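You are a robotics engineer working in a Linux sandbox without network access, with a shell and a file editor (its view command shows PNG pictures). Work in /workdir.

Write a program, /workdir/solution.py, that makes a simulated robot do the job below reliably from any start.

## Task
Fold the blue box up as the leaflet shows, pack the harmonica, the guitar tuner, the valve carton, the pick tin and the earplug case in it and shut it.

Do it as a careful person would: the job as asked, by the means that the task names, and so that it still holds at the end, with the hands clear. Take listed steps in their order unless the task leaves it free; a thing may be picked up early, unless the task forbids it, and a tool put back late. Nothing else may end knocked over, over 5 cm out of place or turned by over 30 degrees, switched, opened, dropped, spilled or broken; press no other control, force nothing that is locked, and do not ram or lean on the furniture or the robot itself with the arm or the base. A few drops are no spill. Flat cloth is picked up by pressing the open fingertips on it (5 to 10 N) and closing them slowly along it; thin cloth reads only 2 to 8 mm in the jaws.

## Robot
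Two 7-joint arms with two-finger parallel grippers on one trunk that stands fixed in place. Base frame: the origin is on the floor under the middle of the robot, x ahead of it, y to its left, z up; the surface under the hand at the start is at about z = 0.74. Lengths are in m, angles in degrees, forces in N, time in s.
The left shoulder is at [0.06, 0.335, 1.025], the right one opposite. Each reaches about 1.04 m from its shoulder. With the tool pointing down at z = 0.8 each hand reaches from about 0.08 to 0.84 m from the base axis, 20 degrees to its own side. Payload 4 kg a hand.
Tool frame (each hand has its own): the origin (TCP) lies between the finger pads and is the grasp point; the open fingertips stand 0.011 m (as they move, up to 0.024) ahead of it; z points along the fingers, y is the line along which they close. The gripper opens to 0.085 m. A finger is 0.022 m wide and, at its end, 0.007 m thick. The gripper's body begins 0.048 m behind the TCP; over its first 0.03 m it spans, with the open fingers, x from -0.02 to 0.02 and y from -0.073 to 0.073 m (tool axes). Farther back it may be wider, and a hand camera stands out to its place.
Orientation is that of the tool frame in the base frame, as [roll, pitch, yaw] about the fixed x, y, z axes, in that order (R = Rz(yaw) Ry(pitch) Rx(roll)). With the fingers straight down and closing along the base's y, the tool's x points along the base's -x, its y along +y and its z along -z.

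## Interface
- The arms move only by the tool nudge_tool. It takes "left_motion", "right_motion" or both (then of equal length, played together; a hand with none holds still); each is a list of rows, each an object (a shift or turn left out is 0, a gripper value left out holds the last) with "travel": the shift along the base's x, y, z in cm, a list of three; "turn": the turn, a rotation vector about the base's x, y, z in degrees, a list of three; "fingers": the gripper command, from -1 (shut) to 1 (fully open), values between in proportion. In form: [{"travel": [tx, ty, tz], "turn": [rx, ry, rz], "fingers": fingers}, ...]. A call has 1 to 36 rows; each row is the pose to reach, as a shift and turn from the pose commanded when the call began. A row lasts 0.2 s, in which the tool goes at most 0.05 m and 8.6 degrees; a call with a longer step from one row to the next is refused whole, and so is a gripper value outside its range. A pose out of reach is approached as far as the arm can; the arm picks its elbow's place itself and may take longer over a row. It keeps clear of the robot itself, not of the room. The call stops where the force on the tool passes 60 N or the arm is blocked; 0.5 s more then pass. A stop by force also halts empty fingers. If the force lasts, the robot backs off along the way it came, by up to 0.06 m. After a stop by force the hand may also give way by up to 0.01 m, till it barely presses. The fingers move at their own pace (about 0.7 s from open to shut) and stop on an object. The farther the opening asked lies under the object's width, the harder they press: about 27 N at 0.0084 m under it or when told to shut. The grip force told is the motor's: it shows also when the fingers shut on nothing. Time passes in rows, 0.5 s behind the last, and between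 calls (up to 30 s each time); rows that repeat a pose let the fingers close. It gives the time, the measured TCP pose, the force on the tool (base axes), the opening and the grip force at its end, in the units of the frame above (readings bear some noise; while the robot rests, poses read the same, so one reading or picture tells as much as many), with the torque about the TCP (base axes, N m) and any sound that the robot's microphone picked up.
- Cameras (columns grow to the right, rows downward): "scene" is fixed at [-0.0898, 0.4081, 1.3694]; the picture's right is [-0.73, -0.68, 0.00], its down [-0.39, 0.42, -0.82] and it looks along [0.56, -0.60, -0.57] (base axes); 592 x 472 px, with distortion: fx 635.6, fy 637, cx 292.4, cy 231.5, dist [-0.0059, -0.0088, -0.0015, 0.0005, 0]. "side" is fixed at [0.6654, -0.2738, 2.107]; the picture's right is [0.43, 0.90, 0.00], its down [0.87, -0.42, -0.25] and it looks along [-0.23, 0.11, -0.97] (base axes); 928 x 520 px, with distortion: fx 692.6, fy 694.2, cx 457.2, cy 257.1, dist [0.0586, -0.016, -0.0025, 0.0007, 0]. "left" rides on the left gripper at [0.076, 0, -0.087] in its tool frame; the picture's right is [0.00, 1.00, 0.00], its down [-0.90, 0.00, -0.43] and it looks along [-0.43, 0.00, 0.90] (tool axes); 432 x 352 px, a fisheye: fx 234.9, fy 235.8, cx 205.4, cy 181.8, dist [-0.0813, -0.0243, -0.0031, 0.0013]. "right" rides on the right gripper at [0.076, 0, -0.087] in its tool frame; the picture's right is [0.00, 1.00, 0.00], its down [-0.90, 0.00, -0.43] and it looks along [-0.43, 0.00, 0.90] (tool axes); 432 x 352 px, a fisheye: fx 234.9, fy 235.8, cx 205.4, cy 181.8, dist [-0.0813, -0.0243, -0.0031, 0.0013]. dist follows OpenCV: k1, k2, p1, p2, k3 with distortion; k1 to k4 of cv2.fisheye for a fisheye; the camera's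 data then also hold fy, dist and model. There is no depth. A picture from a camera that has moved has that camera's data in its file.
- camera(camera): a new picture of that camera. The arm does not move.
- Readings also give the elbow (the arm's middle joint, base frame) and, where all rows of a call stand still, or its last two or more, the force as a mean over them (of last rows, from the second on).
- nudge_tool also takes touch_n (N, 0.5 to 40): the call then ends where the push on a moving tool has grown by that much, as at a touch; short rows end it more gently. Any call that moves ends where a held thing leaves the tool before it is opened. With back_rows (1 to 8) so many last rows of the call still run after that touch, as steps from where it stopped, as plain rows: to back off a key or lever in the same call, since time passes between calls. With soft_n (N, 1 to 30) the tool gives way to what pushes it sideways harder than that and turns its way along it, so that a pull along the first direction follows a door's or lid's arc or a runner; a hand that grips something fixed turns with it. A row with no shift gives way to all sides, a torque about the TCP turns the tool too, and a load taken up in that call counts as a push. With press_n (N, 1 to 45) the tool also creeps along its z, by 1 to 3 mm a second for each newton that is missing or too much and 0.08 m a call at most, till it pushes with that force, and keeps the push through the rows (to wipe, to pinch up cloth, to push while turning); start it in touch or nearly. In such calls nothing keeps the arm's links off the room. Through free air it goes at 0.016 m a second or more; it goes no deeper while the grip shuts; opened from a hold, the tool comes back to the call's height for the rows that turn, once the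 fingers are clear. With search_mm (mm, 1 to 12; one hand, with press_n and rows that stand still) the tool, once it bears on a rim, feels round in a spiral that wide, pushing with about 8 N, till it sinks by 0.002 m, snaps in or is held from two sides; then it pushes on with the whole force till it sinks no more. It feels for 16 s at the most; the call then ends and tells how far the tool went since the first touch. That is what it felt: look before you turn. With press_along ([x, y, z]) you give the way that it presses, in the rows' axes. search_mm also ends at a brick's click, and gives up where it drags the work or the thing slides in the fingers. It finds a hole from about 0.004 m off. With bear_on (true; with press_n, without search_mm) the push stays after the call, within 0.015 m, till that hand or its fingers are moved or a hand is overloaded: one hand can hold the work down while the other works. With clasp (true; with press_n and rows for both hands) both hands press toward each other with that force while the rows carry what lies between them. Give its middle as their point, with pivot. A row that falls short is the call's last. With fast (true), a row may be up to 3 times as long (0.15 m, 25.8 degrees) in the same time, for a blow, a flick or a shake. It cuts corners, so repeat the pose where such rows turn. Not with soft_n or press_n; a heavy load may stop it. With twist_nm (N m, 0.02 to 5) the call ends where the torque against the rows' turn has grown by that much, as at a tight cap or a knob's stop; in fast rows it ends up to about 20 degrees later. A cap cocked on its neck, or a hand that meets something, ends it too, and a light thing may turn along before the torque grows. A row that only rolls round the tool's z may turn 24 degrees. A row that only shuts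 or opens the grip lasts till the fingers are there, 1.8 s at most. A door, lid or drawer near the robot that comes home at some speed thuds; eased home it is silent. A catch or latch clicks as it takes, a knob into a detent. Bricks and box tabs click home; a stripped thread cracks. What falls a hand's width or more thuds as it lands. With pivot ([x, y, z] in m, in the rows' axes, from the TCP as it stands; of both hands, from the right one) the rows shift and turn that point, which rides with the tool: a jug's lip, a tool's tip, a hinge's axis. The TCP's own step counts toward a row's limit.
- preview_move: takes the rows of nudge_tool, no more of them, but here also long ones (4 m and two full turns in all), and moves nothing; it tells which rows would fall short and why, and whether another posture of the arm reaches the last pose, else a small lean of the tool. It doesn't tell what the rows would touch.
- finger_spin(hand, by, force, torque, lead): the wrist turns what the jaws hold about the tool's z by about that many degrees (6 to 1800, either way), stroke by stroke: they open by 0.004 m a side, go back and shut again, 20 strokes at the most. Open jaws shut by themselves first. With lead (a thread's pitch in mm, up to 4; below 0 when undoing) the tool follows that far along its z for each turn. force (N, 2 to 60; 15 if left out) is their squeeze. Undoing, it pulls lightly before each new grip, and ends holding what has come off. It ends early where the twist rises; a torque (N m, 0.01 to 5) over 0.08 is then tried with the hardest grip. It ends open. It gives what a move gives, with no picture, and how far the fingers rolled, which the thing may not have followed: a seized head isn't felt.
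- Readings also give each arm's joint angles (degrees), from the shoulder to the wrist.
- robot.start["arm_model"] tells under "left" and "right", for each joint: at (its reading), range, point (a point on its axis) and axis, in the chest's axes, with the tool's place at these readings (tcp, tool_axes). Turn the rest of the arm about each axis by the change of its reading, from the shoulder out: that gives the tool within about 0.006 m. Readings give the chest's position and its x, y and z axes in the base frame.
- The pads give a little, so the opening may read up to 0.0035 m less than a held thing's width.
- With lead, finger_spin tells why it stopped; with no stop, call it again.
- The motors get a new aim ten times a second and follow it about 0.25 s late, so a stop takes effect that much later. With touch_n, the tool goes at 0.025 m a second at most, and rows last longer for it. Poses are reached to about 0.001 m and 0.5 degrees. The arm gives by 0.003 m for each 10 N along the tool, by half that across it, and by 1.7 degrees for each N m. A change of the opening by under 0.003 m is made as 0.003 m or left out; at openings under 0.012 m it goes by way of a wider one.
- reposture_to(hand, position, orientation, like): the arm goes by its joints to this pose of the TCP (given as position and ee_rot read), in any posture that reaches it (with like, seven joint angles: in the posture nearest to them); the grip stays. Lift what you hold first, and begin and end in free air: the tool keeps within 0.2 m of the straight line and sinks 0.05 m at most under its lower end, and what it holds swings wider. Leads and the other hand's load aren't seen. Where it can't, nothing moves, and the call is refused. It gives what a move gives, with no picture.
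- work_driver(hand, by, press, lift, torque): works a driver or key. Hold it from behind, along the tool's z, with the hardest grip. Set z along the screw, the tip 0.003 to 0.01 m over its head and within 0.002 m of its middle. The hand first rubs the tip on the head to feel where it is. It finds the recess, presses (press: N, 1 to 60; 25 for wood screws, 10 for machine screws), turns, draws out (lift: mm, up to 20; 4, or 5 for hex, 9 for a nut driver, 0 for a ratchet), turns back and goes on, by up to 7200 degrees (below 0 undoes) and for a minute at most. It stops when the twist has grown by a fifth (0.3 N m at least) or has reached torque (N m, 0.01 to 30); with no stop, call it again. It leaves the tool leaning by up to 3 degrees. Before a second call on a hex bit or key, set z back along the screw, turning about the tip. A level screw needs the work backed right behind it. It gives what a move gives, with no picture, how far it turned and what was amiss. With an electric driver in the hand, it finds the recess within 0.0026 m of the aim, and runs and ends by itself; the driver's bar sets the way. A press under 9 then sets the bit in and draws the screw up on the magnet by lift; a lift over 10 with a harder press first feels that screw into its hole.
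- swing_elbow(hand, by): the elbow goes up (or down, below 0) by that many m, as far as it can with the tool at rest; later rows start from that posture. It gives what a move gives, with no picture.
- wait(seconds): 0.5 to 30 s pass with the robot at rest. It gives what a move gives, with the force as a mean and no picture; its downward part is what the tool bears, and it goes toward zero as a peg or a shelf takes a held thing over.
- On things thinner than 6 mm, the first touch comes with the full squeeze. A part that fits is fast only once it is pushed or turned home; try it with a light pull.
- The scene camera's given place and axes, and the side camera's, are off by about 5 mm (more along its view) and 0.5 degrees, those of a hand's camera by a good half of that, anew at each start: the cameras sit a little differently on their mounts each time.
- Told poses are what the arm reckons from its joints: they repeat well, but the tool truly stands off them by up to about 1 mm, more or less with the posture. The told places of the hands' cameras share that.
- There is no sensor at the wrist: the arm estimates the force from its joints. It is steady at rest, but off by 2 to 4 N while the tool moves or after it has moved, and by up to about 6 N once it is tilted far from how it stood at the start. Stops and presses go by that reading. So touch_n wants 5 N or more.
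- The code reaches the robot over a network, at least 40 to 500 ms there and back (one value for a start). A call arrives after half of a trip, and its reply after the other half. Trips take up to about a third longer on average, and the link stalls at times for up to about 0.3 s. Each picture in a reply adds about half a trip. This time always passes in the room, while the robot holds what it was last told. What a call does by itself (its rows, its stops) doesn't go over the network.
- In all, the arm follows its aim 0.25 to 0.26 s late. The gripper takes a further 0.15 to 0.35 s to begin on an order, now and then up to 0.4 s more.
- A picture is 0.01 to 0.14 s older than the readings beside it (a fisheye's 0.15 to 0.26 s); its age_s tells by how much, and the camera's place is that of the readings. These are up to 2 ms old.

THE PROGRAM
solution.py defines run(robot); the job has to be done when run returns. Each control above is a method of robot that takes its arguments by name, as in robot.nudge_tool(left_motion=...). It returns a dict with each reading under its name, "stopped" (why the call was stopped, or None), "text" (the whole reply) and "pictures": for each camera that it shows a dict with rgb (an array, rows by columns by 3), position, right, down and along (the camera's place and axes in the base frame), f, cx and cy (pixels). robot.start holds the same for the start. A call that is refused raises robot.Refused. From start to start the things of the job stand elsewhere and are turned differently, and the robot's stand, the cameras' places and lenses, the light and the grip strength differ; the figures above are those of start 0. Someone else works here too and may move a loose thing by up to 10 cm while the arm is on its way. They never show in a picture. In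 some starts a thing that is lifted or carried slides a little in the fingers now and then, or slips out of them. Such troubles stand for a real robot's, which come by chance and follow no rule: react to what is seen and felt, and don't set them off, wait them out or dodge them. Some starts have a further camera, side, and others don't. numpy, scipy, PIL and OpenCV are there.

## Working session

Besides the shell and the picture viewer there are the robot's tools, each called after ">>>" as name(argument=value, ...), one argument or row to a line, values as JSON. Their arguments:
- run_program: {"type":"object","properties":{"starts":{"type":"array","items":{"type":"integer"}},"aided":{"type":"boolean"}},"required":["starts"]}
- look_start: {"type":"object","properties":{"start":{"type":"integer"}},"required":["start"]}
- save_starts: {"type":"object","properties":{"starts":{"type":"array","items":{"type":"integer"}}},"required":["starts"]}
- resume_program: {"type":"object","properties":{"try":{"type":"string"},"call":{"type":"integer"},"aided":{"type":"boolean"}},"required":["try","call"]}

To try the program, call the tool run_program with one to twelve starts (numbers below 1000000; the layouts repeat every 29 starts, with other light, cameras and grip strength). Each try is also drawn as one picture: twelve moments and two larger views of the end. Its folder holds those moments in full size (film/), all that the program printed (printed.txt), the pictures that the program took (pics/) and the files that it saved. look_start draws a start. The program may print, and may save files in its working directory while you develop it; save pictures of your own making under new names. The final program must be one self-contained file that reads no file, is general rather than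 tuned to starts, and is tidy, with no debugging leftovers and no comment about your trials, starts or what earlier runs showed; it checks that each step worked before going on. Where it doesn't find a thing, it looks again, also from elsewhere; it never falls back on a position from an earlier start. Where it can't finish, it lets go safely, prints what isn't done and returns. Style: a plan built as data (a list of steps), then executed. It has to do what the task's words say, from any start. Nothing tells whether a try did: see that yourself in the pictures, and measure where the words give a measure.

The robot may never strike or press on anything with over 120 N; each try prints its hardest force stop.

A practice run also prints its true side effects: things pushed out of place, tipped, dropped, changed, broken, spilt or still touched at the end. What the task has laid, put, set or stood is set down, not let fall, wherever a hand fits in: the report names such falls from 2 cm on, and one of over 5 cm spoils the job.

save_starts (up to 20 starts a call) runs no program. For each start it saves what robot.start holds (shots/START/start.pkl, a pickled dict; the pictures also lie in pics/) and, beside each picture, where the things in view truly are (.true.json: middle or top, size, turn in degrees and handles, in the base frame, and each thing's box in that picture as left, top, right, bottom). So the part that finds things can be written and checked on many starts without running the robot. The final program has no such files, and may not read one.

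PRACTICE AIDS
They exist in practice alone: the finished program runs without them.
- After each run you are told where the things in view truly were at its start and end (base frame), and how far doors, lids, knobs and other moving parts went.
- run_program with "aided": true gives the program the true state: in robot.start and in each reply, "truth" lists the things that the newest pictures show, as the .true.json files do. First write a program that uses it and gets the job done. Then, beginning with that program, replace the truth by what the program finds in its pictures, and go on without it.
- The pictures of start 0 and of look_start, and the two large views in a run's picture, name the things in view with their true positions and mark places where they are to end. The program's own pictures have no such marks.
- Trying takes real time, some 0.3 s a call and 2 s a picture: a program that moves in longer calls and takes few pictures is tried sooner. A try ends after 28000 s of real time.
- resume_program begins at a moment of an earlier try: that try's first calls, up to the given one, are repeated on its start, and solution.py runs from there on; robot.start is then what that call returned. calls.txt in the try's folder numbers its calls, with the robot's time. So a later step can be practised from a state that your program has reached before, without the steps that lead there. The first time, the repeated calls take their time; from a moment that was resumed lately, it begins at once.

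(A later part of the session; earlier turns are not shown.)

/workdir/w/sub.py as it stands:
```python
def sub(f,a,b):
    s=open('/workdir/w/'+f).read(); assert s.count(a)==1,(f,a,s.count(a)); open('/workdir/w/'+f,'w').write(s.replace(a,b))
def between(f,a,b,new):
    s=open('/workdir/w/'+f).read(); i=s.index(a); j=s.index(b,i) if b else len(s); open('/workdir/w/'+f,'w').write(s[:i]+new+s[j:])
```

```bash
cd /workdir/w; sed -n 28,45p m2_vision.py; cat m3_things.py m4_job.py
```

```text
def mirrored(half):
    return list(half) + [(-x, y) for x, y in half[::-1]]


def blank_panels():
    panels = {
        "floor": Panel(None, (0, 0), (0, 0), mirrored([(96.6, -81.6), (96.6, 81.6)])),
        "front wall": Panel("floor", (0, -81.6), (0, -1), mirrored([(98.2, -81.6), (98.2, -134.6)])),
        "wall top": Panel("front wall", (0, -134.6), (0, -1), mirrored([(93, -134.6), (93, -141.4)])),
        "inner wall": Panel("wall top", (0, -141.4), (0, -1), mirrored([(92.5, -141.4), (90, -192.8)])),
        "back wall": Panel("floor", (0, 81.6), (0, 1), mirrored([(96, 81.6), (96, 134.8)])),
        "lid": Panel("back wall", (0, 134.8), (0, 1), mirrored([(92, 134.8), (92, 288)])),
        "flap": Panel("lid", (0, 288), (0, 1), mirrored([(87, 288), (75, 332.5)]))}
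    for name, sx in (("near", 1), ("far", -1)):
        def at(*corners):
            return [(sx * x, y) for x, y in corners]


# ---------------------------------------------------------------------------- the things to pack

def grey(view):
    return view.near_hue(-0.12, 0.23, 0.15)


def red(view):
    return ramp(view.hue[0], 0.05, 0.3) * ramp(view.hue[1], -0.15, 0.0)


def green(view):
    return ramp(view.hue[0], -0.2, -0.35) * ramp(view.hue[1], 0.25, 0.12)


def yellow(view):
    return ramp(view.hue[1], -0.1, -0.35) * ramp(abs(view.hue[0] - 0.05), 0.25, 0.15)


class Thing:
    """The size is given along the tool's x, between the jaws and upward. From close by it scores `sure` at least."""

    def __init__(self, size, colour, sure):
        self.size, self.colour, self.sure = vec(*size), colour, sure


THINGS = {"guitar tuner": Thing((70, 36, 17), grey, 0.55),
          "valve carton": Thing((70, 25, 25), yellow, 0.35),
          "pick tin": Thing((41, 59, 18), red, 0.4),
          "earplug case": Thing((34, 48, 19), green, 0.4),
          "harmonica": Thing((97, 27, 19), grey, 0.35)}


def match_block(view, colour, size, around, reach, turns, cell):
    """The best place, near a frame and level with it, for the top of a block of that colour. Returns (score, frame).

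    A place scores by the colour of the top, by all four edges being sharp and by bare table or card around it.
    """
    half = int((reach + max(size) / 2 + 12) / cell)
    steps = np.arange(-half, half + 1) * cell
    plane = np.dstack(np.meshgrid(steps, steps, [0.0]))
    top, seen = view.sample(np.dstack([view.logs, colour(view)]), around.world(plane))
    foot = view.sample(view.logs, around.world(plane - Z * size[2]))[0]
    ground = view.sample(np.maximum(view.bare, view.blue), around.world(plane))[0]
    layers = top * np.float32((1, 1, 1, 0.6)), foot, top[..., 3].copy(), ground, cv2.erode(np.float32(seen), np.ones((3, 3)))
    within = np.hypot(plane[..., 0], plane[..., 1]) <= reach
    best = (0.0, around)

    def total(image, window, shift):
        summed = cv2.boxFilter(image, -1, tuple(int(side / cell) | 1 for side in window), normalize=False)
        return cv2.warpAffine(summed, np.column_stack([np.eye(2), -shift[:2] / cell]), seen.shape)

    def mean(image, sight, window, shift):
        count = total(sight, window, shift)
        unseen = np.maximum(0.6 * np.prod(np.maximum(window, cell) / cell) - count, 1e-3)
        return np.maximum(total(image * sight, window, shift) + 0.3 * unseen, 0) / (count + unseen)

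    def edges(image):
        slopes = [np.linalg.norm(cv2.Sobel(image, -1, *order, scale=1 / (8 * cell)), axis=2) for order in ((1, 0), (0, 1))]
        return [ramp(across - along, 0.02, 0.25 / cell) for across, along in (slopes, slopes[::-1])]

    for angle in turns:
        frame, spin = around.moved((0, 0), angle), cv2.getRotationMatrix2D((half, half), float(angle), 1.0)
        top, foot, tint, ground, sight = (cv2.warpAffine(layer, spin, seen.shape) for layer in layers)
        eye = frame.local(view.place()[0])
        score, margin = np.sqrt(mean(tint, sight, size[:2], np.zeros(2))), 0.0
        for axis, upper, lower in zip((X, Y), edges(top), edges(foot)):
            span = (size * (1 - axis))[:2]
            for out in (axis, -axis):
                edge = np.maximum(upper, lower * ((eye - plane) @ out > 0))
                score *= mean(edge, sight, 0.8 * span, out * size / 2) ** 0.5
                margin += mean(ground, sight, span + 8 * axis[:2], out * (size / 2 + 8)) / 4
        score *= np.sqrt(margin) * within
        cell_index = np.unravel_index(np.argmax(score), score.shape)
        if score[cell_index] > best[0]:
            best = float(score[cell_index]), frame.moved(plane[cell_index])
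    return best


def find_thing(view, thing, around, reach):
    """Where the thing's top is, within reach of a point at that height. Returns (score, frame)."""
    score, rough = match_block(view, thing.colour, thing.size, Frame(around, 0), reach, range(0, 180, 6), 2.0)
    return score, match_block(view, thing.colour, thing.size, rough, 5, np.arange(-6, 6.1, 1.0), 0.7)[1]


# ---------------------------------------------------------------------------- points on the folding box

LID = 153.2


def toward(angle):
    """The direction in which the back wall or the lid points when it has risen by that angle."""
    return Y * cos(angle) + Z * sin(angle)


def forward(angle):
    """The same for the front wall."""
    return Z * sin(angle) - Y * cos(angle)


def on_lid(back, lid, radius, off=0.0):
    """A point off the lid's middle plane, for given angles of the back wall and the lid."""
    return vec(0, 81.6, BOARD / 2) + 53.2 * toward(back) + radius * toward(back + lid) + off * toward(back + lid - 90)


def on_flap(back, lid, flap, radius):
    """A point on the tuck flap's outer face."""
    total = back + lid + flap
    return on_lid(back, lid, LID) + radius * toward(total) + BOARD / 2 * toward(total - 90)


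def on_inner_wall(roll, radius):
    """A point on the inner wall's outer face, with the front wall upright and the roll turned in by that angle."""
    return (vec(0, -81.6, 53 + BOARD / 2) + 6.8 * forward(90 + roll / 2) + radius * forward(90 + roll)
            + BOARD / 2 * forward(roll))


def tip_drop(axes):
    """How far the closed fingers' lowest corner lies under the middle of their tip."""
    return FINGER_HALF_WIDTH * abs(axes[2, 0]) + 4.0 * abs(axes[2, 1])


def corner_offset(axes, out):
    """From the closed fingers' lower edge that faces against `out` to the middle of their tip."""
    return out * FINGER_HALF_WIDTH * abs(axes[:, 0] @ out) + Z * tip_drop(axes)


def corner_pose(point, axes, out):
    """The pose that has that edge of the fingers at the point."""
    return point + corner_offset(axes, out), axes


def jaws(outer, inner):
    """The waypoint that has the two fingertips at these points of the box's middle plane."""
    across = inner - outer
    return (outer + inner) / 2, upright(-X, (0, -np.degrees(np.arctan2(across[2], across[1])))), np.linalg.norm(across)


# ---------------------------------------------------------------------------- moving about the box

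SAFE_HEIGHT = 110.0
OVER_LID = 265.0
HOME = {LEFT: (vec(480, 200, 990), upright(-Y), (-15, 28, -45, 82, 20, 76, 60)),
        RIGHT: (vec(480, -230, 990), upright(Y), (-20, 28, -50, 85, 22, 76, 60))}
LOOKOUT = {LEFT: (vec(10, -210, 200), upright(-X, (0, -25))), RIGHT: (vec(10, 70, 220), upright(-X))}
RIGHT_ASIDE = vec(10, 270, 250), upright(-X)
HELD_BY_ROLL = dict.fromkeys(("front wall", "wall top", "inner wall", "near side", "far side", "near front ear",
                              "far front ear"), 89.5)


class Bench:
    """The two hands, working in the box frame, and what is known of the box."""

    def __init__(self, robot):
        self.rig = Rig(robot)
        self.arms = self.rig.arms
        self.box = Frame((0, 0, TABLE), 0)
        self.angles = {}
        self.views = []

    def tip(self, hand):
        return self.box.local(self.arms[hand].tip)

    def aim(self, hand):
        return self.box.local(self.arms[hand].aim_tip)

    def axes(self, hand):
        return self.box.axes.T @ self.arms[hand].aim_axes

    def force(self, hand):
        return self.arms[hand].force @ self.box.axes

    def give(self, hand, force):
        return self.arms[hand].give(self.box.axes @ force) @ self.box.axes

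    def angle(self, crease):
        return self.angles.get(crease, 0.0)

    def reachable(self, hand, tips, axes, about=None):
        about = None if about is None else self.box.axes @ about
        return self.box.axes.T @ self.arms[hand].within_reach(self.box.world(tips), self.box.axes @ axes, about)

    def attempt(self, paths, step=45.0, **options):
        """Plays paths given in the box frame. Returns why the motion stopped early, or None."""
        def placed(tip, axes=None, opening=None):
            return (None if tip is None else self.box.world(tip),
                    None if axes is None else self.box.axes @ axes, opening)
        return self.rig.move({hand: [placed(*w) for w in path] for hand, path in paths.items()}, step, **options)

    def go(self, hand, path, step=45.0):
        stopped = self.attempt({hand: path}, step)
        if stopped:
            raise Failed(f"the {hand} hand was stopped: {stopped}")

    def over(self, hand, tip, axes, opening=0.0, height=SAFE_HEIGHT):
        """A path that rises, crosses above the box and comes down to the given pose."""
        poses = []
        for spot, tool in ((self.tip(hand), self.axes(hand)), (tip, axes)):
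            spot = vec(spot[0], spot[1], max(spot[2], height))
            poses.append((spot, self.reachable(hand, spot, tool)))
        middle, tool = self.arms[hand].halfway(*((self.box.world(s), self.box.axes @ t) for s, t in poses))
        ease_off = [(self.tip(hand),)] * 2 if np.linalg.norm(self.tip(hand) - self.aim(hand)) > 4 else []
        return ease_off + [poses[0], (self.box.local(middle), self.box.axes.T @ tool, opening), poses[1], (tip, axes)]

    def hover(self, hand, tip, axes, opening=0.0, height=SAFE_HEIGHT):
        self.go(hand, self.over(hand, tip, self.reachable(hand, tip, axes), opening, height))

    # -- looking

    def view_of(self, hand, target, x_axis, height, opening=0.0):
        tip, axes = self.arms[hand].viewpoint(self.box.world(target), self.box.axes @ x_axis, height)
        self.hover(hand, self.box.local(tip), self.box.axes.T @ axes, opening)
        return self.rig.view(hand)

    def stand_back(self):
        """Takes both hands off the box, to where their cameras see all of it."""
        for hand in HANDS:
            tip, axes = LOOKOUT[hand]
            height = 160 if self.angle("back wall") > 10 else SAFE_HEIGHT
            if hand == RIGHT and self.angle("back wall") > 10:
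                tip, height = vec(*tip[:2], OVER_LID), OVER_LID
            if self.arms[hand].opening > self.arms[hand].aim_opening + 1.5:
                self.attempt({hand: [(self.tip(hand), None, 70.0)] * 4})
            for _ in range(3):
                if not self.attempt({hand: self.over(hand, tip, self.reachable(hand, tip, axes), 0.0, height)}):
                    break

    def inspect(self, watched, implied):
        """Measures the box's place and all its folds anew.

        The watched creases may stand at any angle. The implied ones have their given angles if the step has worked.
        """
        hoped = {**self.angles, **implied, **{name: np.mean(bounds) for name, bounds in watched.items()}}
        guesses = [hoped, self.angles] if implied or len(watched) > 1 else [hoped]
        held = HELD_BY_ROLL if self.angle("front wall") > 80 and self.angle("wall top") > 70 else {}
        for _ in range(3):
            self.stand_back()
            self.views = [self.rig.view(hand) for hand in HANDS]
            box, fits = self.box, []
            for blurs in (FINE, COARSE, COARSE):
                if len(fits) == 2:
                    box = search_box(self.views, fits[0][2], self.box.yaw + np.arange(-40, 41, 4))
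                angles = {**scan_creases(self.views, box, guesses, list(watched)), **held}
                box, angles = fit_box(self.views, box, angles, [name for name in angles if name not in held], blurs=blurs)
                fits.append((max(view.outline_error(box, angles) for view in self.views), box, angles))
                if fits[-1][0] < 0.16:
                    break
            error, box, angles = min(fits, key=lambda fit: fit[0])
            if error < 0.22:
                self.box, self.angles = box, angles
                return
        raise Failed("the pictures do not show the box as expected")

    # -- pressing

    def above_floor(self, hand, spot, lean):
        axes = self.reachable(hand, vec(*spot, BOARD), upright(-X, lean))
        self.go(hand, self.over(hand, vec(*spot, BOARD + 8 + tip_drop(axes)), axes))

    def bear(self, hand, force):
        """Presses the fingertips down on the card under them."""
        idle, tip = self.force(hand)[2], self.aim(hand)
        tip[2] = BOARD + tip_drop(self.axes(hand))
        give = self.give(hand, Z)
        force = min(force, 29.0 / np.linalg.norm(give))
        self.go(hand, [(tip,), (tip - give * force,)], step=6)
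        if self.force(hand)[2] - idle < 0.6 * force:
            raise Failed("nothing bears the hand")

    def take_places(self, worker, pose, spot, lean, force=40.0):
        """Brings the worker to its pose and has the other hand hold the card down at the spot."""
        for hand in (RIGHT, LEFT):
            if hand == worker:
                self.go(hand, self.over(hand, *pose))
            else:
                self.above_floor(hand, spot, lean)
        self.bear(OTHER[worker], force)

    def push_through(self, hand, points, axes, out, step):
        self.go(hand, [corner_pose(point, axes, out) for point in points], step)

    def press_edge(self, hand, edge, out, force):
        """Slides the fingertip along the table against a panel's cut edge until it pushes hard enough.

        Returns how far the aim then lies from the edge, and the force that the idle arm reads.
        """
        spot = edge + corner_offset(self.axes(hand), out)
        self.go(hand, [(spot + out * 7 + Z * 3,)], step=15)
        idle = self.force(hand)
        down, inward = -self.give(hand, Z * 7), -self.give(hand, out)
        self.go(hand, [(spot + out * 7 + down,), (spot + down,), (spot + down + inward * force - out * 2,)], step=4)
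        for _ in range(4):
            missing = force - (self.force(hand) - idle) @ out
            if missing < 2.0:
                break
            self.go(hand, [(self.aim(hand) + (inward - out * 0.2) * missing,)], step=5)
        return self.aim(hand) - down - spot, idle
```

```bash
cd /workdir/w; cat m5_fold.py
```

```text
# ---------------------------------------------------------------------------- folding

# crease: the middle of the crease on the table, the way its panel lies, the panel's length, the pushing tool's heading
FLAPS = {"near side": (vec(96.6, 0, 0), X, 53.0, X), "far side": (vec(-96.6, 0, 0), -X, 53.0, X),
         "near wing": (vec(92, 226, 0), X, 44.5, -X), "far wing": (vec(-92, 226, 0), -X, 44.5, -X),
         "flap": (vec(0, 288, 0), Y, 44.5, Y)}
EASY_PLACE = vec(470, -150)
FRONT_TOOL = upright(Y, (0, -2))
FRONT_HOLD = (0, 30), (0, 25)


class Folder(Bench):
    def survey(self):
        """Finds the blank, calibrates both hand cameras on it and maps the table around it."""
        for hand, pose in HOME.items():
            self.rig.reposture(hand, *pose)
        glances = []
        for spot in ((500, -250), (420, -120), (600, -300), (400, -330)):
            glances.append(self.view_of(RIGHT, vec(*spot, 0), Y, 400))
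            box = fit_box(glances, search_box(glances, {}, range(0, 360, 6)), {})[0]
            if glances[-1].outline_error(box, {}) < 0.25:
                break
        else:
            raise Failed("the blank is not in sight")
        self.box = box
        views = [self.view_of(RIGHT, vec(0, y, 0), heading, height)
                 for y, heading, height in ((0, Y, 260), (70, X, 330), (200, -Y, 330), (70, -X, 330))]
        self.hover(RIGHT, *RIGHT_ASIDE)
        views += [self.view_of(LEFT, vec(0, y, 0), heading, height)
                  for y, heading, height in ((-60, X, 330), (-80, Y, 240), (-120, -Y, 300), (-60, -X, 330))]
        self.box = fit_box(views, self.box, {}, mounts=list(self.rig.mounts.values()), blurs=(4, 2, 1, 1, 0.5, 0.5))[0]
        self.obstacles = map_table(glances + views, self.box)
        self.rig.wall = table_end(self.obstacles, self.box)

    def roomy_place(self, zones, reaches):
        """Where the zones lie on bare table and the hands reach their poses (hand, tip, lean) with ease."""
        poses = [(self.arms[hand], vec(*tip), upright(X, lean)) for hand, tip, lean in reaches]

        def strain(frame):
            short = [arm.overreach(frame.world(tip), frame.axes @ axes) for arm, tip, axes in poses]
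            return np.sum(np.square(vec(*(frame.origin[:2] - EASY_PLACE) / 70, (frame.yaw - 182) / 6, *vec(*short) / 9)))
        return best_place(self.obstacles, zones, strain, self.box)

    def slide(self, zones, reaches):
        """Takes the box by its near side and slides it to where the hands have room."""
        goal = self.roomy_place(zones, reaches)
        shift, yaw = self.box.local(goal.origin), wrap(goal.yaw - self.box.yaw)
        if np.linalg.norm(shift) < 5 and abs(yaw) < 1.5:
            return
        grip = vec(96.6, 0, 24)
        parts = np.linspace(0, 1, 3 + int(abs(yaw) / 3))
        tips = [turn(Z, yaw * part) @ grip + shift * part for part in parts]
        axes = self.reachable(RIGHT, tips, upright(-Y), about=X)
        self.go(RIGHT, self.over(RIGHT, grip, axes, opening=44.0))
        self.go(RIGHT, [(None, None, 0.0)] * 4)
        self.go(RIGHT, [(tip, turn(Z, yaw * part) @ axes) for tip, part in zip(tips, parts)], step=10)
        self.box = goal
        self.go(RIGHT, [(None, None, 24.0)] * 3)

    def set_crease(self, hand, crease, axes):
        """Lifts a flat panel a little by friction on its cut edge, so that the finger can then get under that edge."""
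        hinge, out, length, _ = FLAPS[crease]
        for _ in range(4):
            strain, idle = self.press_edge(hand, hinge + out * length, out, 15.0)
            self.push_through(hand, [hinge + length * (out * cos(a) + Z * sin(a)) + strain for a in (8, 16, 24, 32)], axes, out, 9)
            lifted = (self.force(hand) - idle) @ out > 4.0
            self.go(hand, [(self.tip(hand) + out * 18,)])
            if lifted:
                break
        return self.press_edge(hand, hinge + out * length, out, 8.0)[0]

    def fold_panel(self, crease, hand, hold, angle, seconds):
        """Folds a panel up from the table to the angle and keeps it there, for the crease to take it."""
        hinge, out, length, heading = FLAPS[crease]
        stroke = [hinge + out * (length + 22), hinge + Z * length, hinge - out * 30]
        axes, start = self.reachable(hand, stroke, upright(heading, out[:2] * 2), about=out), self.angle(crease)
        self.take_places(hand, corner_pose(hinge + out * (length + 7) + Z * 8, axes, out), *hold)
        strain = self.set_crease(hand, crease, axes) if start < 18 else -3 * out
        lift = [hinge + length * (out * cos(a) + Z * (sin(a) - sin(10))) + strain * np.interp(a, (25, 60), (1, 0.4))
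                for a in (15, 22, 30, 40, 50, 60) if a > min(start - 12, 55)]
        over = [hinge + Z * BOARD / 2 + (length - 12) * (out * cos(a) + Z * sin(a))
                + (BOARD / 2 - 3.5) * (out * sin(a) - Z * cos(a)) for a in np.linspace(90, angle, 6)]
        self.push_through(hand, lift, axes, out, 7)
        self.push_through(hand, over, axes, out, 10)
        self.rig.wait(seconds)
        self.push_through(hand, over[-2::-2] + [hinge + out * 20 + Z * (length + 10)], axes, out, 20)

    def fold_ear(self, sx, sy, hand, hold):
        """Swings an ear of a standing side wall inward.

        At first only the fingertip may touch it, low down: else the wall leans in and the ear digs into the floor.
        """
        hinge, angle = vec(96.6 * sx, 78.2 * sy, 0), 152

        def pose(a, clear=0.0):
            along, normal = vec(-sx * sin(a), sy * cos(a), 0), vec(sx * cos(a), sy * sin(a), 0)
            facing = turn(Z, sx * sy * np.interp(a, (0, 50, 110), (0, 50, 0))) @ X * sx
            point = hinge + along * np.interp(a, (50, 100), (47, 38)) + Z * np.interp(a, (50, 90), (9, 22))
            axes = upright(-facing, facing[:2] * np.interp(a, (50, 90), (7, 0)))
            axes = self.reachable(hand, point + normal * (12 + clear), axes)
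            half = FINGER_HALF_WIDTH * abs(axes[:, 0] @ normal) + FINGER_THICKNESS * abs(axes[:, 1] @ normal)
            return point + normal * (BOARD / 2 + half + clear), axes
        self.take_places(hand, pose(0, 22), *hold)
        self.go(hand, [pose(a) for a in np.linspace(0, angle, 16)], step=14)
        self.rig.wait(8)
        self.go(hand, [pose(a) for a in (130, 110, 90)] + [pose(90, 18), (pose(90, 18)[0] + Z * 55,)], step=25)

    def right_side(self, sx, hand, hold):
        """Pushes a side wall upright again, which folding its ears has bent outward."""
        points = [vec(x * sx, 0, 32) for x in (122, 104, 94, 108)]
        axes = self.reachable(hand, [points[0] + X * sx * 11, points[2]], upright(X), about=X)
        clear, near, pressed, eased = (corner_pose(point, axes, X * sx) for point in points)
        self.take_places(hand, clear, *hold)
        self.go(hand, [near])
        self.go(hand, [pressed] * 6 + [eased], step=6)

    def push_front(self, points, step):
        self.push_through(LEFT, [vec(0, y, z) for y, z in points], FRONT_TOOL, -Y, step)

    def crease_roll(self):
        """Folds the inner wall back over the flat front wall, so that it stays standing."""
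        hinge, length = vec(0, -138.5, 0), 54.0
        self.take_places(LEFT, corner_pose(hinge - Y * (length + 7) + Z * 8, FRONT_TOOL, -Y), *FRONT_HOLD)
        if self.angle("inner wall") + self.angle("wall top") < 18:
            strain, _ = self.press_edge(LEFT, hinge - Y * length, -Y, 14.0)
            self.push_through(LEFT, [hinge + length * forward(a) + strain for a in range(4, 53, 4)], FRONT_TOOL, -Y, 4.5)
            self.go(LEFT, [(self.tip(LEFT) - Y * 32,)], step=25)
        self.push_front([(-197.5, 2)], 25)
        self.push_front([(-185, 3), (-177, 15), (-169, 22), (-162, 25)], 8)
        self.push_front([(-153, 20), (-146, 12)], 6)
        for point in ((-137, 12), (-131, 22), (-126, 25), (-122, 19), (-120, 6)):
            self.push_front([point], 5)
        self.rig.wait(8)
        self.push_front([(-128, 18), (-138, 22), (-152, 20)], 12)

    def raise_front(self):
        """Folds the front wall up by its rolled edge."""
        hinge, length = vec(0, -81.6, 0), 58.5
        self.take_places(LEFT, corner_pose(hinge - Y * (length + 14) + Z * 8, FRONT_TOOL, -Y), *FRONT_HOLD)
        strain, _ = self.press_edge(LEFT, hinge - Y * length, -Y, 11.0)
        for part in ((5, 12, 20), (30, 45), (60, 78)):
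            arc = [hinge + np.interp(a, (0, 50), (length, 53)) * forward(a) - Z * np.interp(a, (55, 80), (0, 10))
                   + strain * np.interp(a, (20, 60, 80), (1, 0.3, 0)) for a in part]
            self.push_through(LEFT, arc, FRONT_TOOL, -Y, 6)
        self.rig.wait(6)
        self.push_front([(-140, 30)], 15)

    def roll_front(self):
        """Pinches the inner wall down over the ears, then presses the roll until its tabs click into the floor."""
        hinge, wide = vec(0, -81.6, BOARD / 2), FULL_OPENING * toward(45)
        start = hinge + 50 * forward(np.clip(self.angle("front wall") - 18, 8, 35))
        back = start + 35 * forward(45)
        self.take_places(LEFT, jaws(back, back + wide), *FRONT_HOLD)
        self.go(LEFT, [jaws(start, start + wide)], step=15)
        self.go(LEFT, [jaws(outer, outer + wide) for outer in (hinge + 38 * forward(a) for a in (45, 60, 75, 88))], step=10)
        for height, roll in ((40, 85), (40, 100), (38, 120), (32, 145), (26, 165)):
            self.go(LEFT, [jaws(vec(0, -82.5, height), on_inner_wall(roll, 32))], step=8)
        self.go(LEFT, [(vec(0, -78, 24), upright(-X), 0.0)] * 4, step=8)
        self.rig.wait(6)
        self.go(RIGHT, [(self.tip(RIGHT) + Z * 90,), (vec(68, 0, 95), upright(Y, (0, 32))), (vec(68, -75, 80),)])
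        ridge = self.tip(LEFT)[:2] + (70, -2.5)
        self.rig.sounds.clear()
        self.go(RIGHT, [(vec(*ridge, 72),), (vec(*ridge, 62),)], step=4)
        for _ in range(14):
            pushes = ((RIGHT, vec(0, 1, 5.5), 47), (LEFT, vec(0, 0, 3), 22))
            lower = {hand: [(self.aim(hand) - self.give(hand, push),)] for hand, push, limit in pushes
                     if self.force(hand)[2] < limit}
            if not lower or self.attempt(lower, step=3) or " ".join(self.rig.sounds).count("click") >= 2:
                break
        self.rig.wait(2)
        self.go(RIGHT, [(self.tip(RIGHT) + Z * 20,), (vec(40, 40, 120),)])
        self.go(LEFT, [(self.tip(LEFT), None, FULL_OPENING)] * 4)

    def raise_back(self):
        """Takes the lid by its flap and swings it up, so that the back wall's crease is set."""
        def pose(back, flap, radius=20):
            return on_lid(back, 0, LID) + radius * toward(back + flap), upright(-X, (0, 90 - back - flap))
        start = self.angle("back wall")
        crease = on_lid(start, self.angle("lid"), LID) + Z * 18.4
        self.hover(RIGHT, crease + vec(0, 18, 80), upright(-X), opening=62.0)
        self.above_floor(LEFT, (-20, 35), (0, -42))
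        self.bear(LEFT, 20)
        self.go(RIGHT, [(crease + Y * 18,)])
        self.go(RIGHT, [(crease + Y * (w / 2 - w / 7), None, w) for w in (50, 40, 30, 20, 10, 0, 0, 0)])
        for part in ((10, 20, 30, 45), (55, 65, 75), (82, 88)):
            self.go(RIGHT, [pose(a, np.interp(a, (0, 45, 90), (90, 58, 42))) for a in part if a > min(start, 44)], step=15)
        self.rig.wait(15)
        self.go(RIGHT, [pose(a, 46) for a in (75, 60, 45)], step=20)
        self.go(RIGHT, [(None, None, 30.0)])
        self.go(RIGHT, [pose(45, 46, 70)])

    def tip_lid(self):
        """With the left hand against the front wall, the right one pushes the lid over until it is two thirds shut."""
        def behind_lid(back, lid, clear=0.0):
            lean = np.interp(back + lid, (40, 75), (20, 0))
            if back + lid < 90:
                spot = on_lid(back, lid, LID) + Y * BOARD / 2 - toward(90 - lean) * 22
            else:
                spot = on_lid(back, lid, LID - 22, BOARD / 2)
            return spot + toward(-lean) * (FINGER_HALF_WIDTH + clear), upright(Y, (0, lean))
        back, lid = self.angle("back wall"), self.angle("lid")
        self.go(LEFT, self.over(LEFT, vec(0, -108, 42), upright(-X, (0, -52))) + [(vec(0, -87.5, 42),)])
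        self.go(RIGHT, self.over(RIGHT, *behind_lid(back, lid, 32), height=OVER_LID))
        rising = [behind_lid(angle, max(lid, 12)) for angle in (50, 60, 77, 90) if angle > back]
        self.go(RIGHT, rising + [behind_lid(90, angle) for angle in (20, 30, 45, 58) if angle > min(lid, 50)], step=12)

    def tuck_flap(self, lid):
        """With the right hand behind the back wall, the left bends the flap in and leads it behind the front wall."""
        def before_flap(lid, flap, clear=0.0):
            return on_flap(89, lid, flap, 26) + toward(lid + flap - 1) * clear + vec(0, -4, 3), upright(-X, (0, -35))
        if lid < 62:
            self.tip_lid()
            self.go(LEFT, [(vec(0, -140, 55),), (vec(0, -140, 150),), before_flap(58, 46, 20)])
            self.go(LEFT, [before_flap(58, 46), before_flap(60, 62)], step=6)
        else:
            self.hover(LEFT, vec(0, -125, 90), upright(-X, (0, -35)))
        self.go(RIGHT, [(self.aim(RIGHT) + vec(0, 8, 14),)] + self.over(RIGHT, vec(0, 115, 42), upright(Y), height=130))
        self.go(RIGHT, [(vec(0, 91.5, 42),)], step=6)
        tuck = ((61, 75), (62, 90), (65, 104), (72, 106), (79, 103))
        self.go(LEFT, [before_flap(max(angle, lid), flap) for angle, flap in tuck], step=5)
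        self.go(RIGHT, [(vec(0, 99, 42),), (vec(0, 99, 75),)], step=20)

    def shut(self):
        """Tucks the flap in and presses the lid home. The lid would spring open, so one hand always holds it."""
        lid = self.angle("back wall") + self.angle("lid") - 90
        if lid < 80:
            self.tuck_flap(lid)
        self.go(RIGHT, self.over(RIGHT, vec(0, 10, 82), upright(Y), height=95))
        self.attempt({RIGHT: [(vec(0, 10, z),) for z in (78, 75, 72, 69)],
                      LEFT: [(self.aim(LEFT) - Y * back,) for back in (0, 0, 2, 4)]})
        self.go(LEFT, [(self.aim(LEFT) + vec(0, -30, 4),)], step=8)
        if self.attempt({RIGHT: [(vec(0, 8, 59),)]}, step=3, touch_n=18):
            raise Failed("the lid does not go down")
        self.go(RIGHT, [(vec(0, 7, 53),)], step=3)
        self.rig.wait(25)
        self.go(RIGHT, [(vec(0, 7, 62),), (vec(0, 7, 80),)], step=6)
```

```bash
cd /workdir/w; cat m6_pack.py m7_plan.py; cat sm.sh pl.sh; ls ../runs | tail -5
```

```text
# ---------------------------------------------------------------------------- packing

# thing: its place on the box's floor and the tool's heading there
PLACES = {"guitar tuner": ((-24, -18), Y), "valve carton": ((23, -18), Y), "pick tin": ((62, -3), -X),
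          "earplug case": ((-65, -3), -X), "harmonica": ((0, 49), -X)}
# Where on the table to look, and the tool's heading in the base frame for it.
SEARCH = (((480, 90), -Y), ((480, 250), Y), ((640, 150), X), ((340, 170), -Y), ((500, -60), Y), ((480, 300), -Y),
          ((620, 0), X), ((340, 0), -Y))
GRIP_HEIGHT = 4.0
CARRY_HEIGHT = 74.0


class Job(Folder):
    def __init__(self, robot):
        super().__init__(robot)
        self.obstacles = None
        self.packed = {}

    def easier(self, spot, heading):
        """The heading or its opposite, whichever suits the left wrist better at the spot, in the box frame."""
        return min((heading, -heading), key=lambda way: abs(self.arms[LEFT].roll(spot, upright(way)))) @ self.box.axes

    def sight(self, view, thing, around, reach):
        """The score and place of the best match for the thing, leaving aside what is packed already."""
        view.ignore(self.packed.values())
        return find_thing(view, thing, around, reach)

    def look_closely(self, thing, top):
        """The thing's top as seen from right above, or None. A second heading moves the lamps' glare."""
        for axis in (0, 1, 0):
            aimed, heading = top, self.easier(top.origin, top.axes[:, axis])
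            view = self.view_of(LEFT, self.box.local(top.origin), heading, 230, FULL_OPENING)
            score, top = self.sight(view, thing, top.origin, 120)
            if score < 0.15:
                break
            if score > thing.sure and np.linalg.norm(top.origin - aimed.origin) < 40:
                return top
        return None

    def search(self, thing, first=()):
        """Looks over the table, at the given spots first, until the thing is seen."""
        for spot, heading in (*first, *SEARCH):
            target = vec(*spot, TABLE + thing.size[2])
            view = self.view_of(LEFT, self.box.local(target), heading @ self.box.axes, 380)
            for _ in range(2):
                score, candidate = self.sight(view, thing, target, 300)
                if score < 0.2:
                    break
                top = self.look_closely(thing, candidate)
                if top:
                    return top
                view.ignore([vec(*candidate.origin, 35)])
        raise Failed("it is not in sight")

    def take(self, thing):
        """Finds the thing and grips it. Returns the pose of the grip."""
        width, height = thing.size[1:]
        top = self.search(thing)
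        for _ in range(4):
            heading, middle = self.easier(top.origin, top.axes[:, 0]), self.box.local(top.origin)
            axes = self.reachable(LEFT, middle, upright(heading))
            self.go(LEFT, self.over(LEFT, middle + Z * 45, axes, FULL_OPENING))
            score, seen = self.sight(self.rig.view(LEFT), thing, top.origin, 120)
            if score > 0.2 and np.linalg.norm(seen.origin - top.origin) < 6:
                break
            top = self.look_closely(thing, seen if score > 0.3 else top) or self.search(thing)
        else:
            raise Failed("it does not stay in one place")
        grip = middle - Z * (height - GRIP_HEIGHT)
        self.go(LEFT, [(middle + Z * 25, None, width + 14)] * 2 + [(middle + Z * 12,)], step=20)
        if self.attempt({LEFT: [(grip,)]}, step=5, touch_n=8):
            raise Failed("the fingers met something on the way down")
        self.go(LEFT, [(None, None, width - 9)] * 4)
        if not self.holds(thing):
            raise Failed("it is not in the fingers")
        return grip, axes

    def holds(self, thing):
        return -5 < self.arms[LEFT].opening - thing.size[1] < 4

    def carry(self, grip, axes):
        self.go(LEFT, [(self.aim(LEFT) + Z * 8,)], step=4)
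        self.go(LEFT, self.over(LEFT, vec(*grip[:2], CARRY_HEIGHT), axes, None, CARRY_HEIGHT), step=20)

    def set_down(self, thing, grip):
        self.go(LEFT, [(grip + Z * 14,)], step=12)
        self.attempt({LEFT: [(grip - Z * 2,)]}, step=4, touch_n=6)
        self.go(LEFT, [(None, None, thing.size[1] + 7)] * 3)
        self.go(LEFT, [(vec(*grip[:2], CARRY_HEIGHT),)], step=15)

    def pack(self, name):
        thing, (spot, heading) = THINGS[name], PLACES[name]
        self.hover(RIGHT, *RIGHT_ASIDE, height=160)
        source, goal = self.take(thing), vec(*spot, BOARD + GRIP_HEIGHT)
        try:
            self.carry(goal, upright(heading))
            self.rig.view(LEFT)
            if not self.holds(thing):
                raise Failed("it has slipped out of the fingers")
        except Failed:
            if self.holds(thing):
                self.carry(*source)
                self.set_down(thing, source[0])
            raise
        self.set_down(thing, goal)

    def lies_in_place(self, name):
        """Whether the last pictures show the thing at its place in the box. If so, it counts as packed."""
        thing, (spot, _) = THINGS[name], PLACES[name]
        place = self.box.world(vec(*spot, BOARD + thing.size[2]))
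        score, top = max((find_thing(view, thing, place, 12) for view in self.views), key=lambda match: match[0])
        if score > 0.3:
            self.packed[name] = vec(*top.origin, min(thing.size[:2]) / 2 + 4)
        return name in self.packed


# ---------------------------------------------------------------------------- the plan

class Step:
    """An action of the job, the angles at which it must leave its creases, and the thing that it must leave packed."""

    def __init__(self, what, action, *arguments, creases=None, implied=None, packs=None):
        self.what, self.action, self.arguments = what, action, arguments
        self.creases, self.implied, self.packs = creases or {}, implied or {}, packs

    def faults(self, job):
        faults = [f"the {name} stands at {job.angle(name):.0f} degrees" for name, (least, most) in self.creases.items()
                  if not least <= job.angle(name) <= most]
        if self.packs and not job.lies_in_place(self.packs):
            faults.append("it is not seen in its place")
        return faults


# What a stage needs: zones of the box frame on bare table (x from, x to, y from, y to, weight), and poses in reach.
FLAT_ENDS = [(-145, 75, 150, 340, 1), (-100, 85, -200, -150, 1)]
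ROOM_FOR_FAR_SIDE = ([(-195, 105, -145, 145, 1), (-216, -198, -145, 145, 0.1), *FLAT_ENDS],
                     [(LEFT, (25, -35, 0), (8, -25)), (RIGHT, (-170, 0, 0), (0, 0)), (RIGHT, (97, 0, 24), (0, 0))])
ROOM_FOR_WALLS = ([(-160, 105, -145, 145, 1), (108, 144, -140, -110, 0.2), (-36, 36, -236, -206, 1), *FLAT_ENDS],
                  [(LEFT, (0, -100, 50), (0, -2)), (LEFT, (-131, -125, 9), (0, -3)), (RIGHT, (105, 125, 9), (7, 0)),
                   (RIGHT, (-131, 125, 9), (-7, 0))])
ROOM_FOR_ROLL = ([(-115, 105, -150, 145, 1), (-145, 75, 150, 340, 1)],
                 [(LEFT, (0, -72, 24), (0, 2)), (RIGHT, (68, -85, 50), (0, 32)), (RIGHT, (0, 30, 0), (0, 25))])
BEHIND_LID = [(-60, 60, 305, 420, 0.5), (-30, 30, 425, 470, 0.3)]
ROOM_FOR_FAR_WING = ([(-115, 108, -100, 145, 1), (-212, 90, 150, 300, 1), (-80, 60, 305, 345, 1)],
                     [(LEFT, (25, 195, 0), (0, -32)), (RIGHT, (-155, 226, 0), (0, 0))])
ROOM_FOR_LID = ([(-140, 112, -90, 300, 1), (-130, 90, -146, -96, 0.5), *BEHIND_LID],
                [(LEFT, (0, 205, 0), (0, -32)), (LEFT, (-20, 49, 8), (0, -4)), (RIGHT, (155, 226, 0), (2, 8))])
# Where the idle hand holds the card down, and how it leans.
NEAR_HOLD, FAR_HOLD = ((-25, 35), (-8, 25)), ((25, -35), (8, -25))
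BETWEEN_EARS = (0, -35), (0, -27)
LID_LEAN = (0, -28)
UPRIGHT = (72, 105)

PLAN = [
    Step("find the blank", Job.survey),
    Step("fold up the near side", Job.fold_panel, "near side", LEFT, NEAR_HOLD, 153, 25, creases={"near side": UPRIGHT}),
    Step("make room for the far side", Job.slide, *ROOM_FOR_FAR_SIDE),
    Step("fold up the far side", Job.fold_panel, "far side", RIGHT, FAR_HOLD, 153, 25, creases={"far side": UPRIGHT}),
    Step("make room for the ears", Job.slide, *ROOM_FOR_WALLS),
    Step("turn in the far back ear", Job.fold_ear, -1, 1, RIGHT, FAR_HOLD, creases={"far back ear": UPRIGHT}),
    Step("turn in the near back ear", Job.fold_ear, 1, 1, RIGHT, FAR_HOLD, creases={"near back ear": UPRIGHT}),
    Step("turn in the far front ear", Job.fold_ear, -1, -1, LEFT, FRONT_HOLD, creases={"far front ear": UPRIGHT}),
    Step("turn in the near front ear", Job.fold_ear, 1, -1, LEFT, FRONT_HOLD, creases={"near front ear": UPRIGHT}),
    Step("make room for the front wall", Job.slide, *ROOM_FOR_WALLS),
    Step("stand the near side upright", Job.right_side, 1, LEFT, FRONT_HOLD, creases={"near side": (80, 98)}),
    Step("stand the far side upright", Job.right_side, -1, RIGHT, BETWEEN_EARS, creases={"far side": (80, 98)}),
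    Step("crease the inner wall", Job.crease_roll, creases={"inner wall": (60, 120)}),
    Step("fold up the front wall", Job.raise_front, creases={"front wall": (24, 60)}),
    Step("make room for the roll", Job.slide, *ROOM_FOR_ROLL),
    Step("roll the inner wall in and lock it", Job.roll_front,
         creases={"front wall": (82, 98)}, implied={"wall top": 90.0, "inner wall": 90.0}),
    Step("make room for the far wing", Job.slide, *ROOM_FOR_FAR_WING),
    Step("fold up the far wing", Job.fold_panel, "far wing", RIGHT, ((25, 195), LID_LEAN), 164, 25,
         creases={"far wing": (84, 110)}),
    Step("make room for the lid", Job.slide, *ROOM_FOR_LID),
    Step("fold up the near wing", Job.fold_panel, "near wing", RIGHT, ((-25, 195), LID_LEAN), 164, 25,
         creases={"near wing": (84, 110)}),
    Step("fold up the flap", Job.fold_panel, "flap", RIGHT, ((0, 205), LID_LEAN), 98, 0.5, creases={"flap": (32, 72)}),
    Step("fold up the back wall", Job.raise_back, creases={"back wall": (22, 56), "lid": (-15, 20)}),
    *[Step(f"pack the {name}", Job.pack, name, packs=name) for name in PLACES],
    Step("shut the lid", Job.shut, creases={"back wall": (80, 98), "lid": (82, 100)},
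         implied={"flap": 88.0}),
]
TRIES = 3


def carry_out(job, step):
    """Does a step and looks whether it worked, a few times if need be. Returns what is still wrong."""
    for _ in range(TRIES):
        try:
            step.action(job, *step.arguments)
            faults = []
        except Failed as failure:
            faults = [str(failure)]
        job.inspect(step.creases, step.implied)
        faults = step.faults(job) if step.creases or step.packs else faults
        if not faults:
            break
        print(f"{step.what}: {'; '.join(faults)}")
    return faults


def run(robot):
    job = Job(robot)
    for number, step in enumerate(PLAN):
        if carry_out(job, step):
            print("Not done:", ", ".join(step.what for step in PLAN[number:]))
            return
    print("The box is folded, packed and shut.")
#!/bin/bash
# summary of a run: sm.sh NNN [from-step]
for d in /workdir/runs/$1_start*; do echo "=== $d"; sed -n "/^-- ${2:-0} /,\$p" $d/log.txt | grep -E '^(##|--|!!|Trace|[A-Za-z]*Error)' | awk '/^--/{printf "%s%s:", (n++?"\n":""), $2; next}{printf " %s", $0} END{print ""}' | sed 's/## //g' | sed -E 's, (ns|fs|fbe|nbe|ffe|nfe|fw|wt|iw)(8[3-9]|9[0-5])/(8[4-9]|9[0-3]),,g; s, out,,g' | cut -c1-${3:-260}; done
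#!/bin/bash
# plain log: pl.sh RUN [from-step] [lines]
sed -n "/^-- ${2:-0} /,\$p" /workdir/runs/$1/log.txt | sed -E 's/ ELB[-0-9.]*//; s/ ([lr][bf]e|[lr]s|fw|wt|iw)=(8[4-9]|9[0-3])//g; s, (ns|fs|fbe|nbe|ffe|nfe|fw|wt|iw)(8[3-9]|9[0-5])/(8[4-9]|9[0-3]),,g; s/ [lr]lw=9[3-7]//g; s/ +/ /g; s/\[ /[/g' | cut -c1-200 | head -${3:-60}
051_start1
052_start1
053_start1
054_start1
055_start1
```

```bash
cd /workdir/runs/055_start1; ls; ls film | head -20; /workdir/w/pl.sh 055_start1 27 60
```

```text
calls.txt
film
film.png
log.pkl
log.txt
pics
printed.txt
solution.py
00_1176s.png
01_1176s.png
02_1176s.png
03_1238s.png
04_1238s.png
05_1238s.png
06_1238s.png
07_1238s.png
08_1238s.png
09_1248s.png
10_1248s.png
11_1248s.png
-- 27 shut the lid
531 L[0.1 -87.8 42.4] F[1 -1 1] box[0.3 -0.8]0
532 R[0.5 277.3 95.6] F[-1 -1 1] box[0.3 -0.8]0 lf=46
533 R[0.4 -17.7 125.7] F[-1 -2 1] box[0.2 -1.8]0 lid=57 lf=46
534 L[-1.1 -80.3 157.2] F[2 0 0] box[0.2 -1.8]0 bw=90 lid=57 lf=46
535 L[-0.9 -76.3 125.3] F[2 0 2] box[0.2 -1.8]0 bw=90 lid=58 lf=56
536 R[0.6 114.7 42.1] F[-2 -1 0] box[0.2 -1.8]0 bw=90 lid=58 lf=57
537 R[0.3 91.8 42.7] F[1 0 1] box[0.2 -1.8]0 bw=90 lid=57 lf=58
538 L[-0.9 -75.2 63.1] F[2 -5 1] box[0.2 -1.8]0 bw=89 lid=78 lf=101
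539 R[-0. 99. 75.5] F[0 -3 1] box[0.4 1.2]0 bw=86 lid=80 lf=93
540 R[-0.7 9.5 82.7] F[0 -2 2] box[0.4 1.2]0 bw=86 lid=80 lf=93
541 L[-0.6 -76.8 63.7] F[2 1 0] R[0.3 9.3 70.2] F[0 -2 3] box[0.4 1.2]0 bw=87 lid=84 lf=92
542 L[-0. -106.9 67.8] F[1 1 0] box[0.4 1.2]0 bw=87 lid=84 lf=92
543 R[-0. 7.7 60. ] F[-1 -1 4] box[0.4 1.2]0 bw=87 lid=90 lf=89
544 R[0.1 6.9 54.6] F[3 0 4] box[0.4 1.2]0 bw=88 lid=93 lf=86
545 box[0.4 1.2]0 bw=88 iw=94 lid=94 lf=85
546 R[0.2 6.3 81.1] F[0 -2 0] box[0.4 1.2]0 bw=88 iw=94 lid=94 lf=85
547 L[9.7 -210.3 200.7] F[1 1 1] box[0.4 1.2]0 bw=88 iw=94 lid=94 lf=85
548 R[9.7 69.9 265.3] F[-1 -3 0] box[0.4 1.2]0 bw=88 iw=94 lid=94 lf=85
549 box[0.4 1.2]0 bw=88 iw=94 lid=94 lf=85
551 box[0.4 1.2]0 bw=88 iw=94 lid=94 lf=85
## box(461,-152,184) err(-0.0,-0.1,-0.1) out 0.14 0.05 ffe90 nfe90 iw90/94 fwg96/96 nw94/94 flap88/85 bw90/88 lid91/94
== 27: call 552 t=1247 wall=113 bw=88 iw=94 lid=94 lf=85
```

View /workdir/runs/055_start1/film.png

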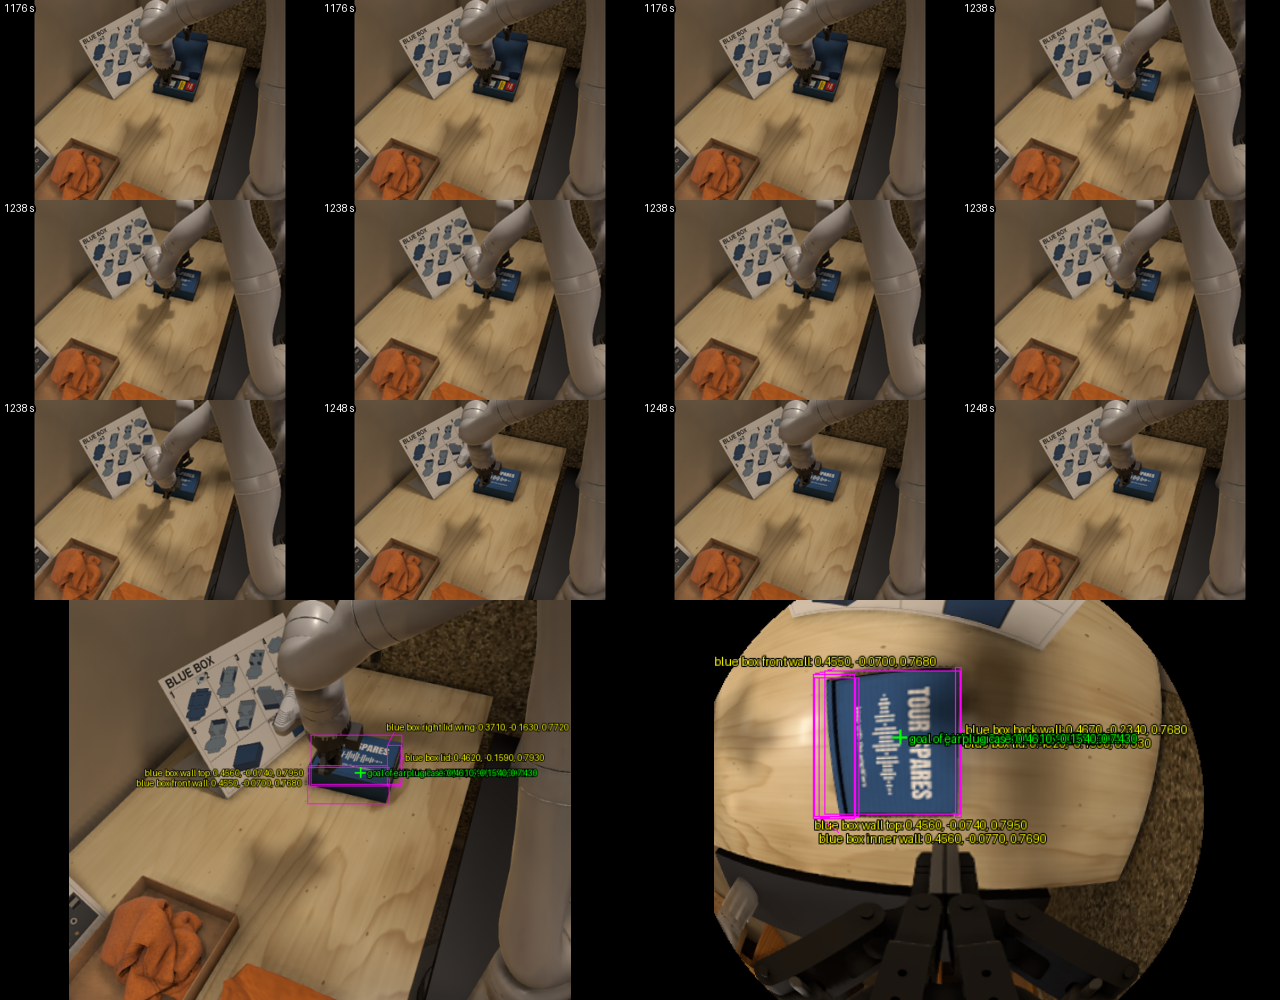

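```bash
cd /workdir/w; python3 - <<'E'
from sub import *
sub('m5_fold.py','[(vec(0, 7, 53),)]','[(vec(0, 7, 54.5),)]')
E
python3 -c "import dev"; nproc
```

```text
2
```

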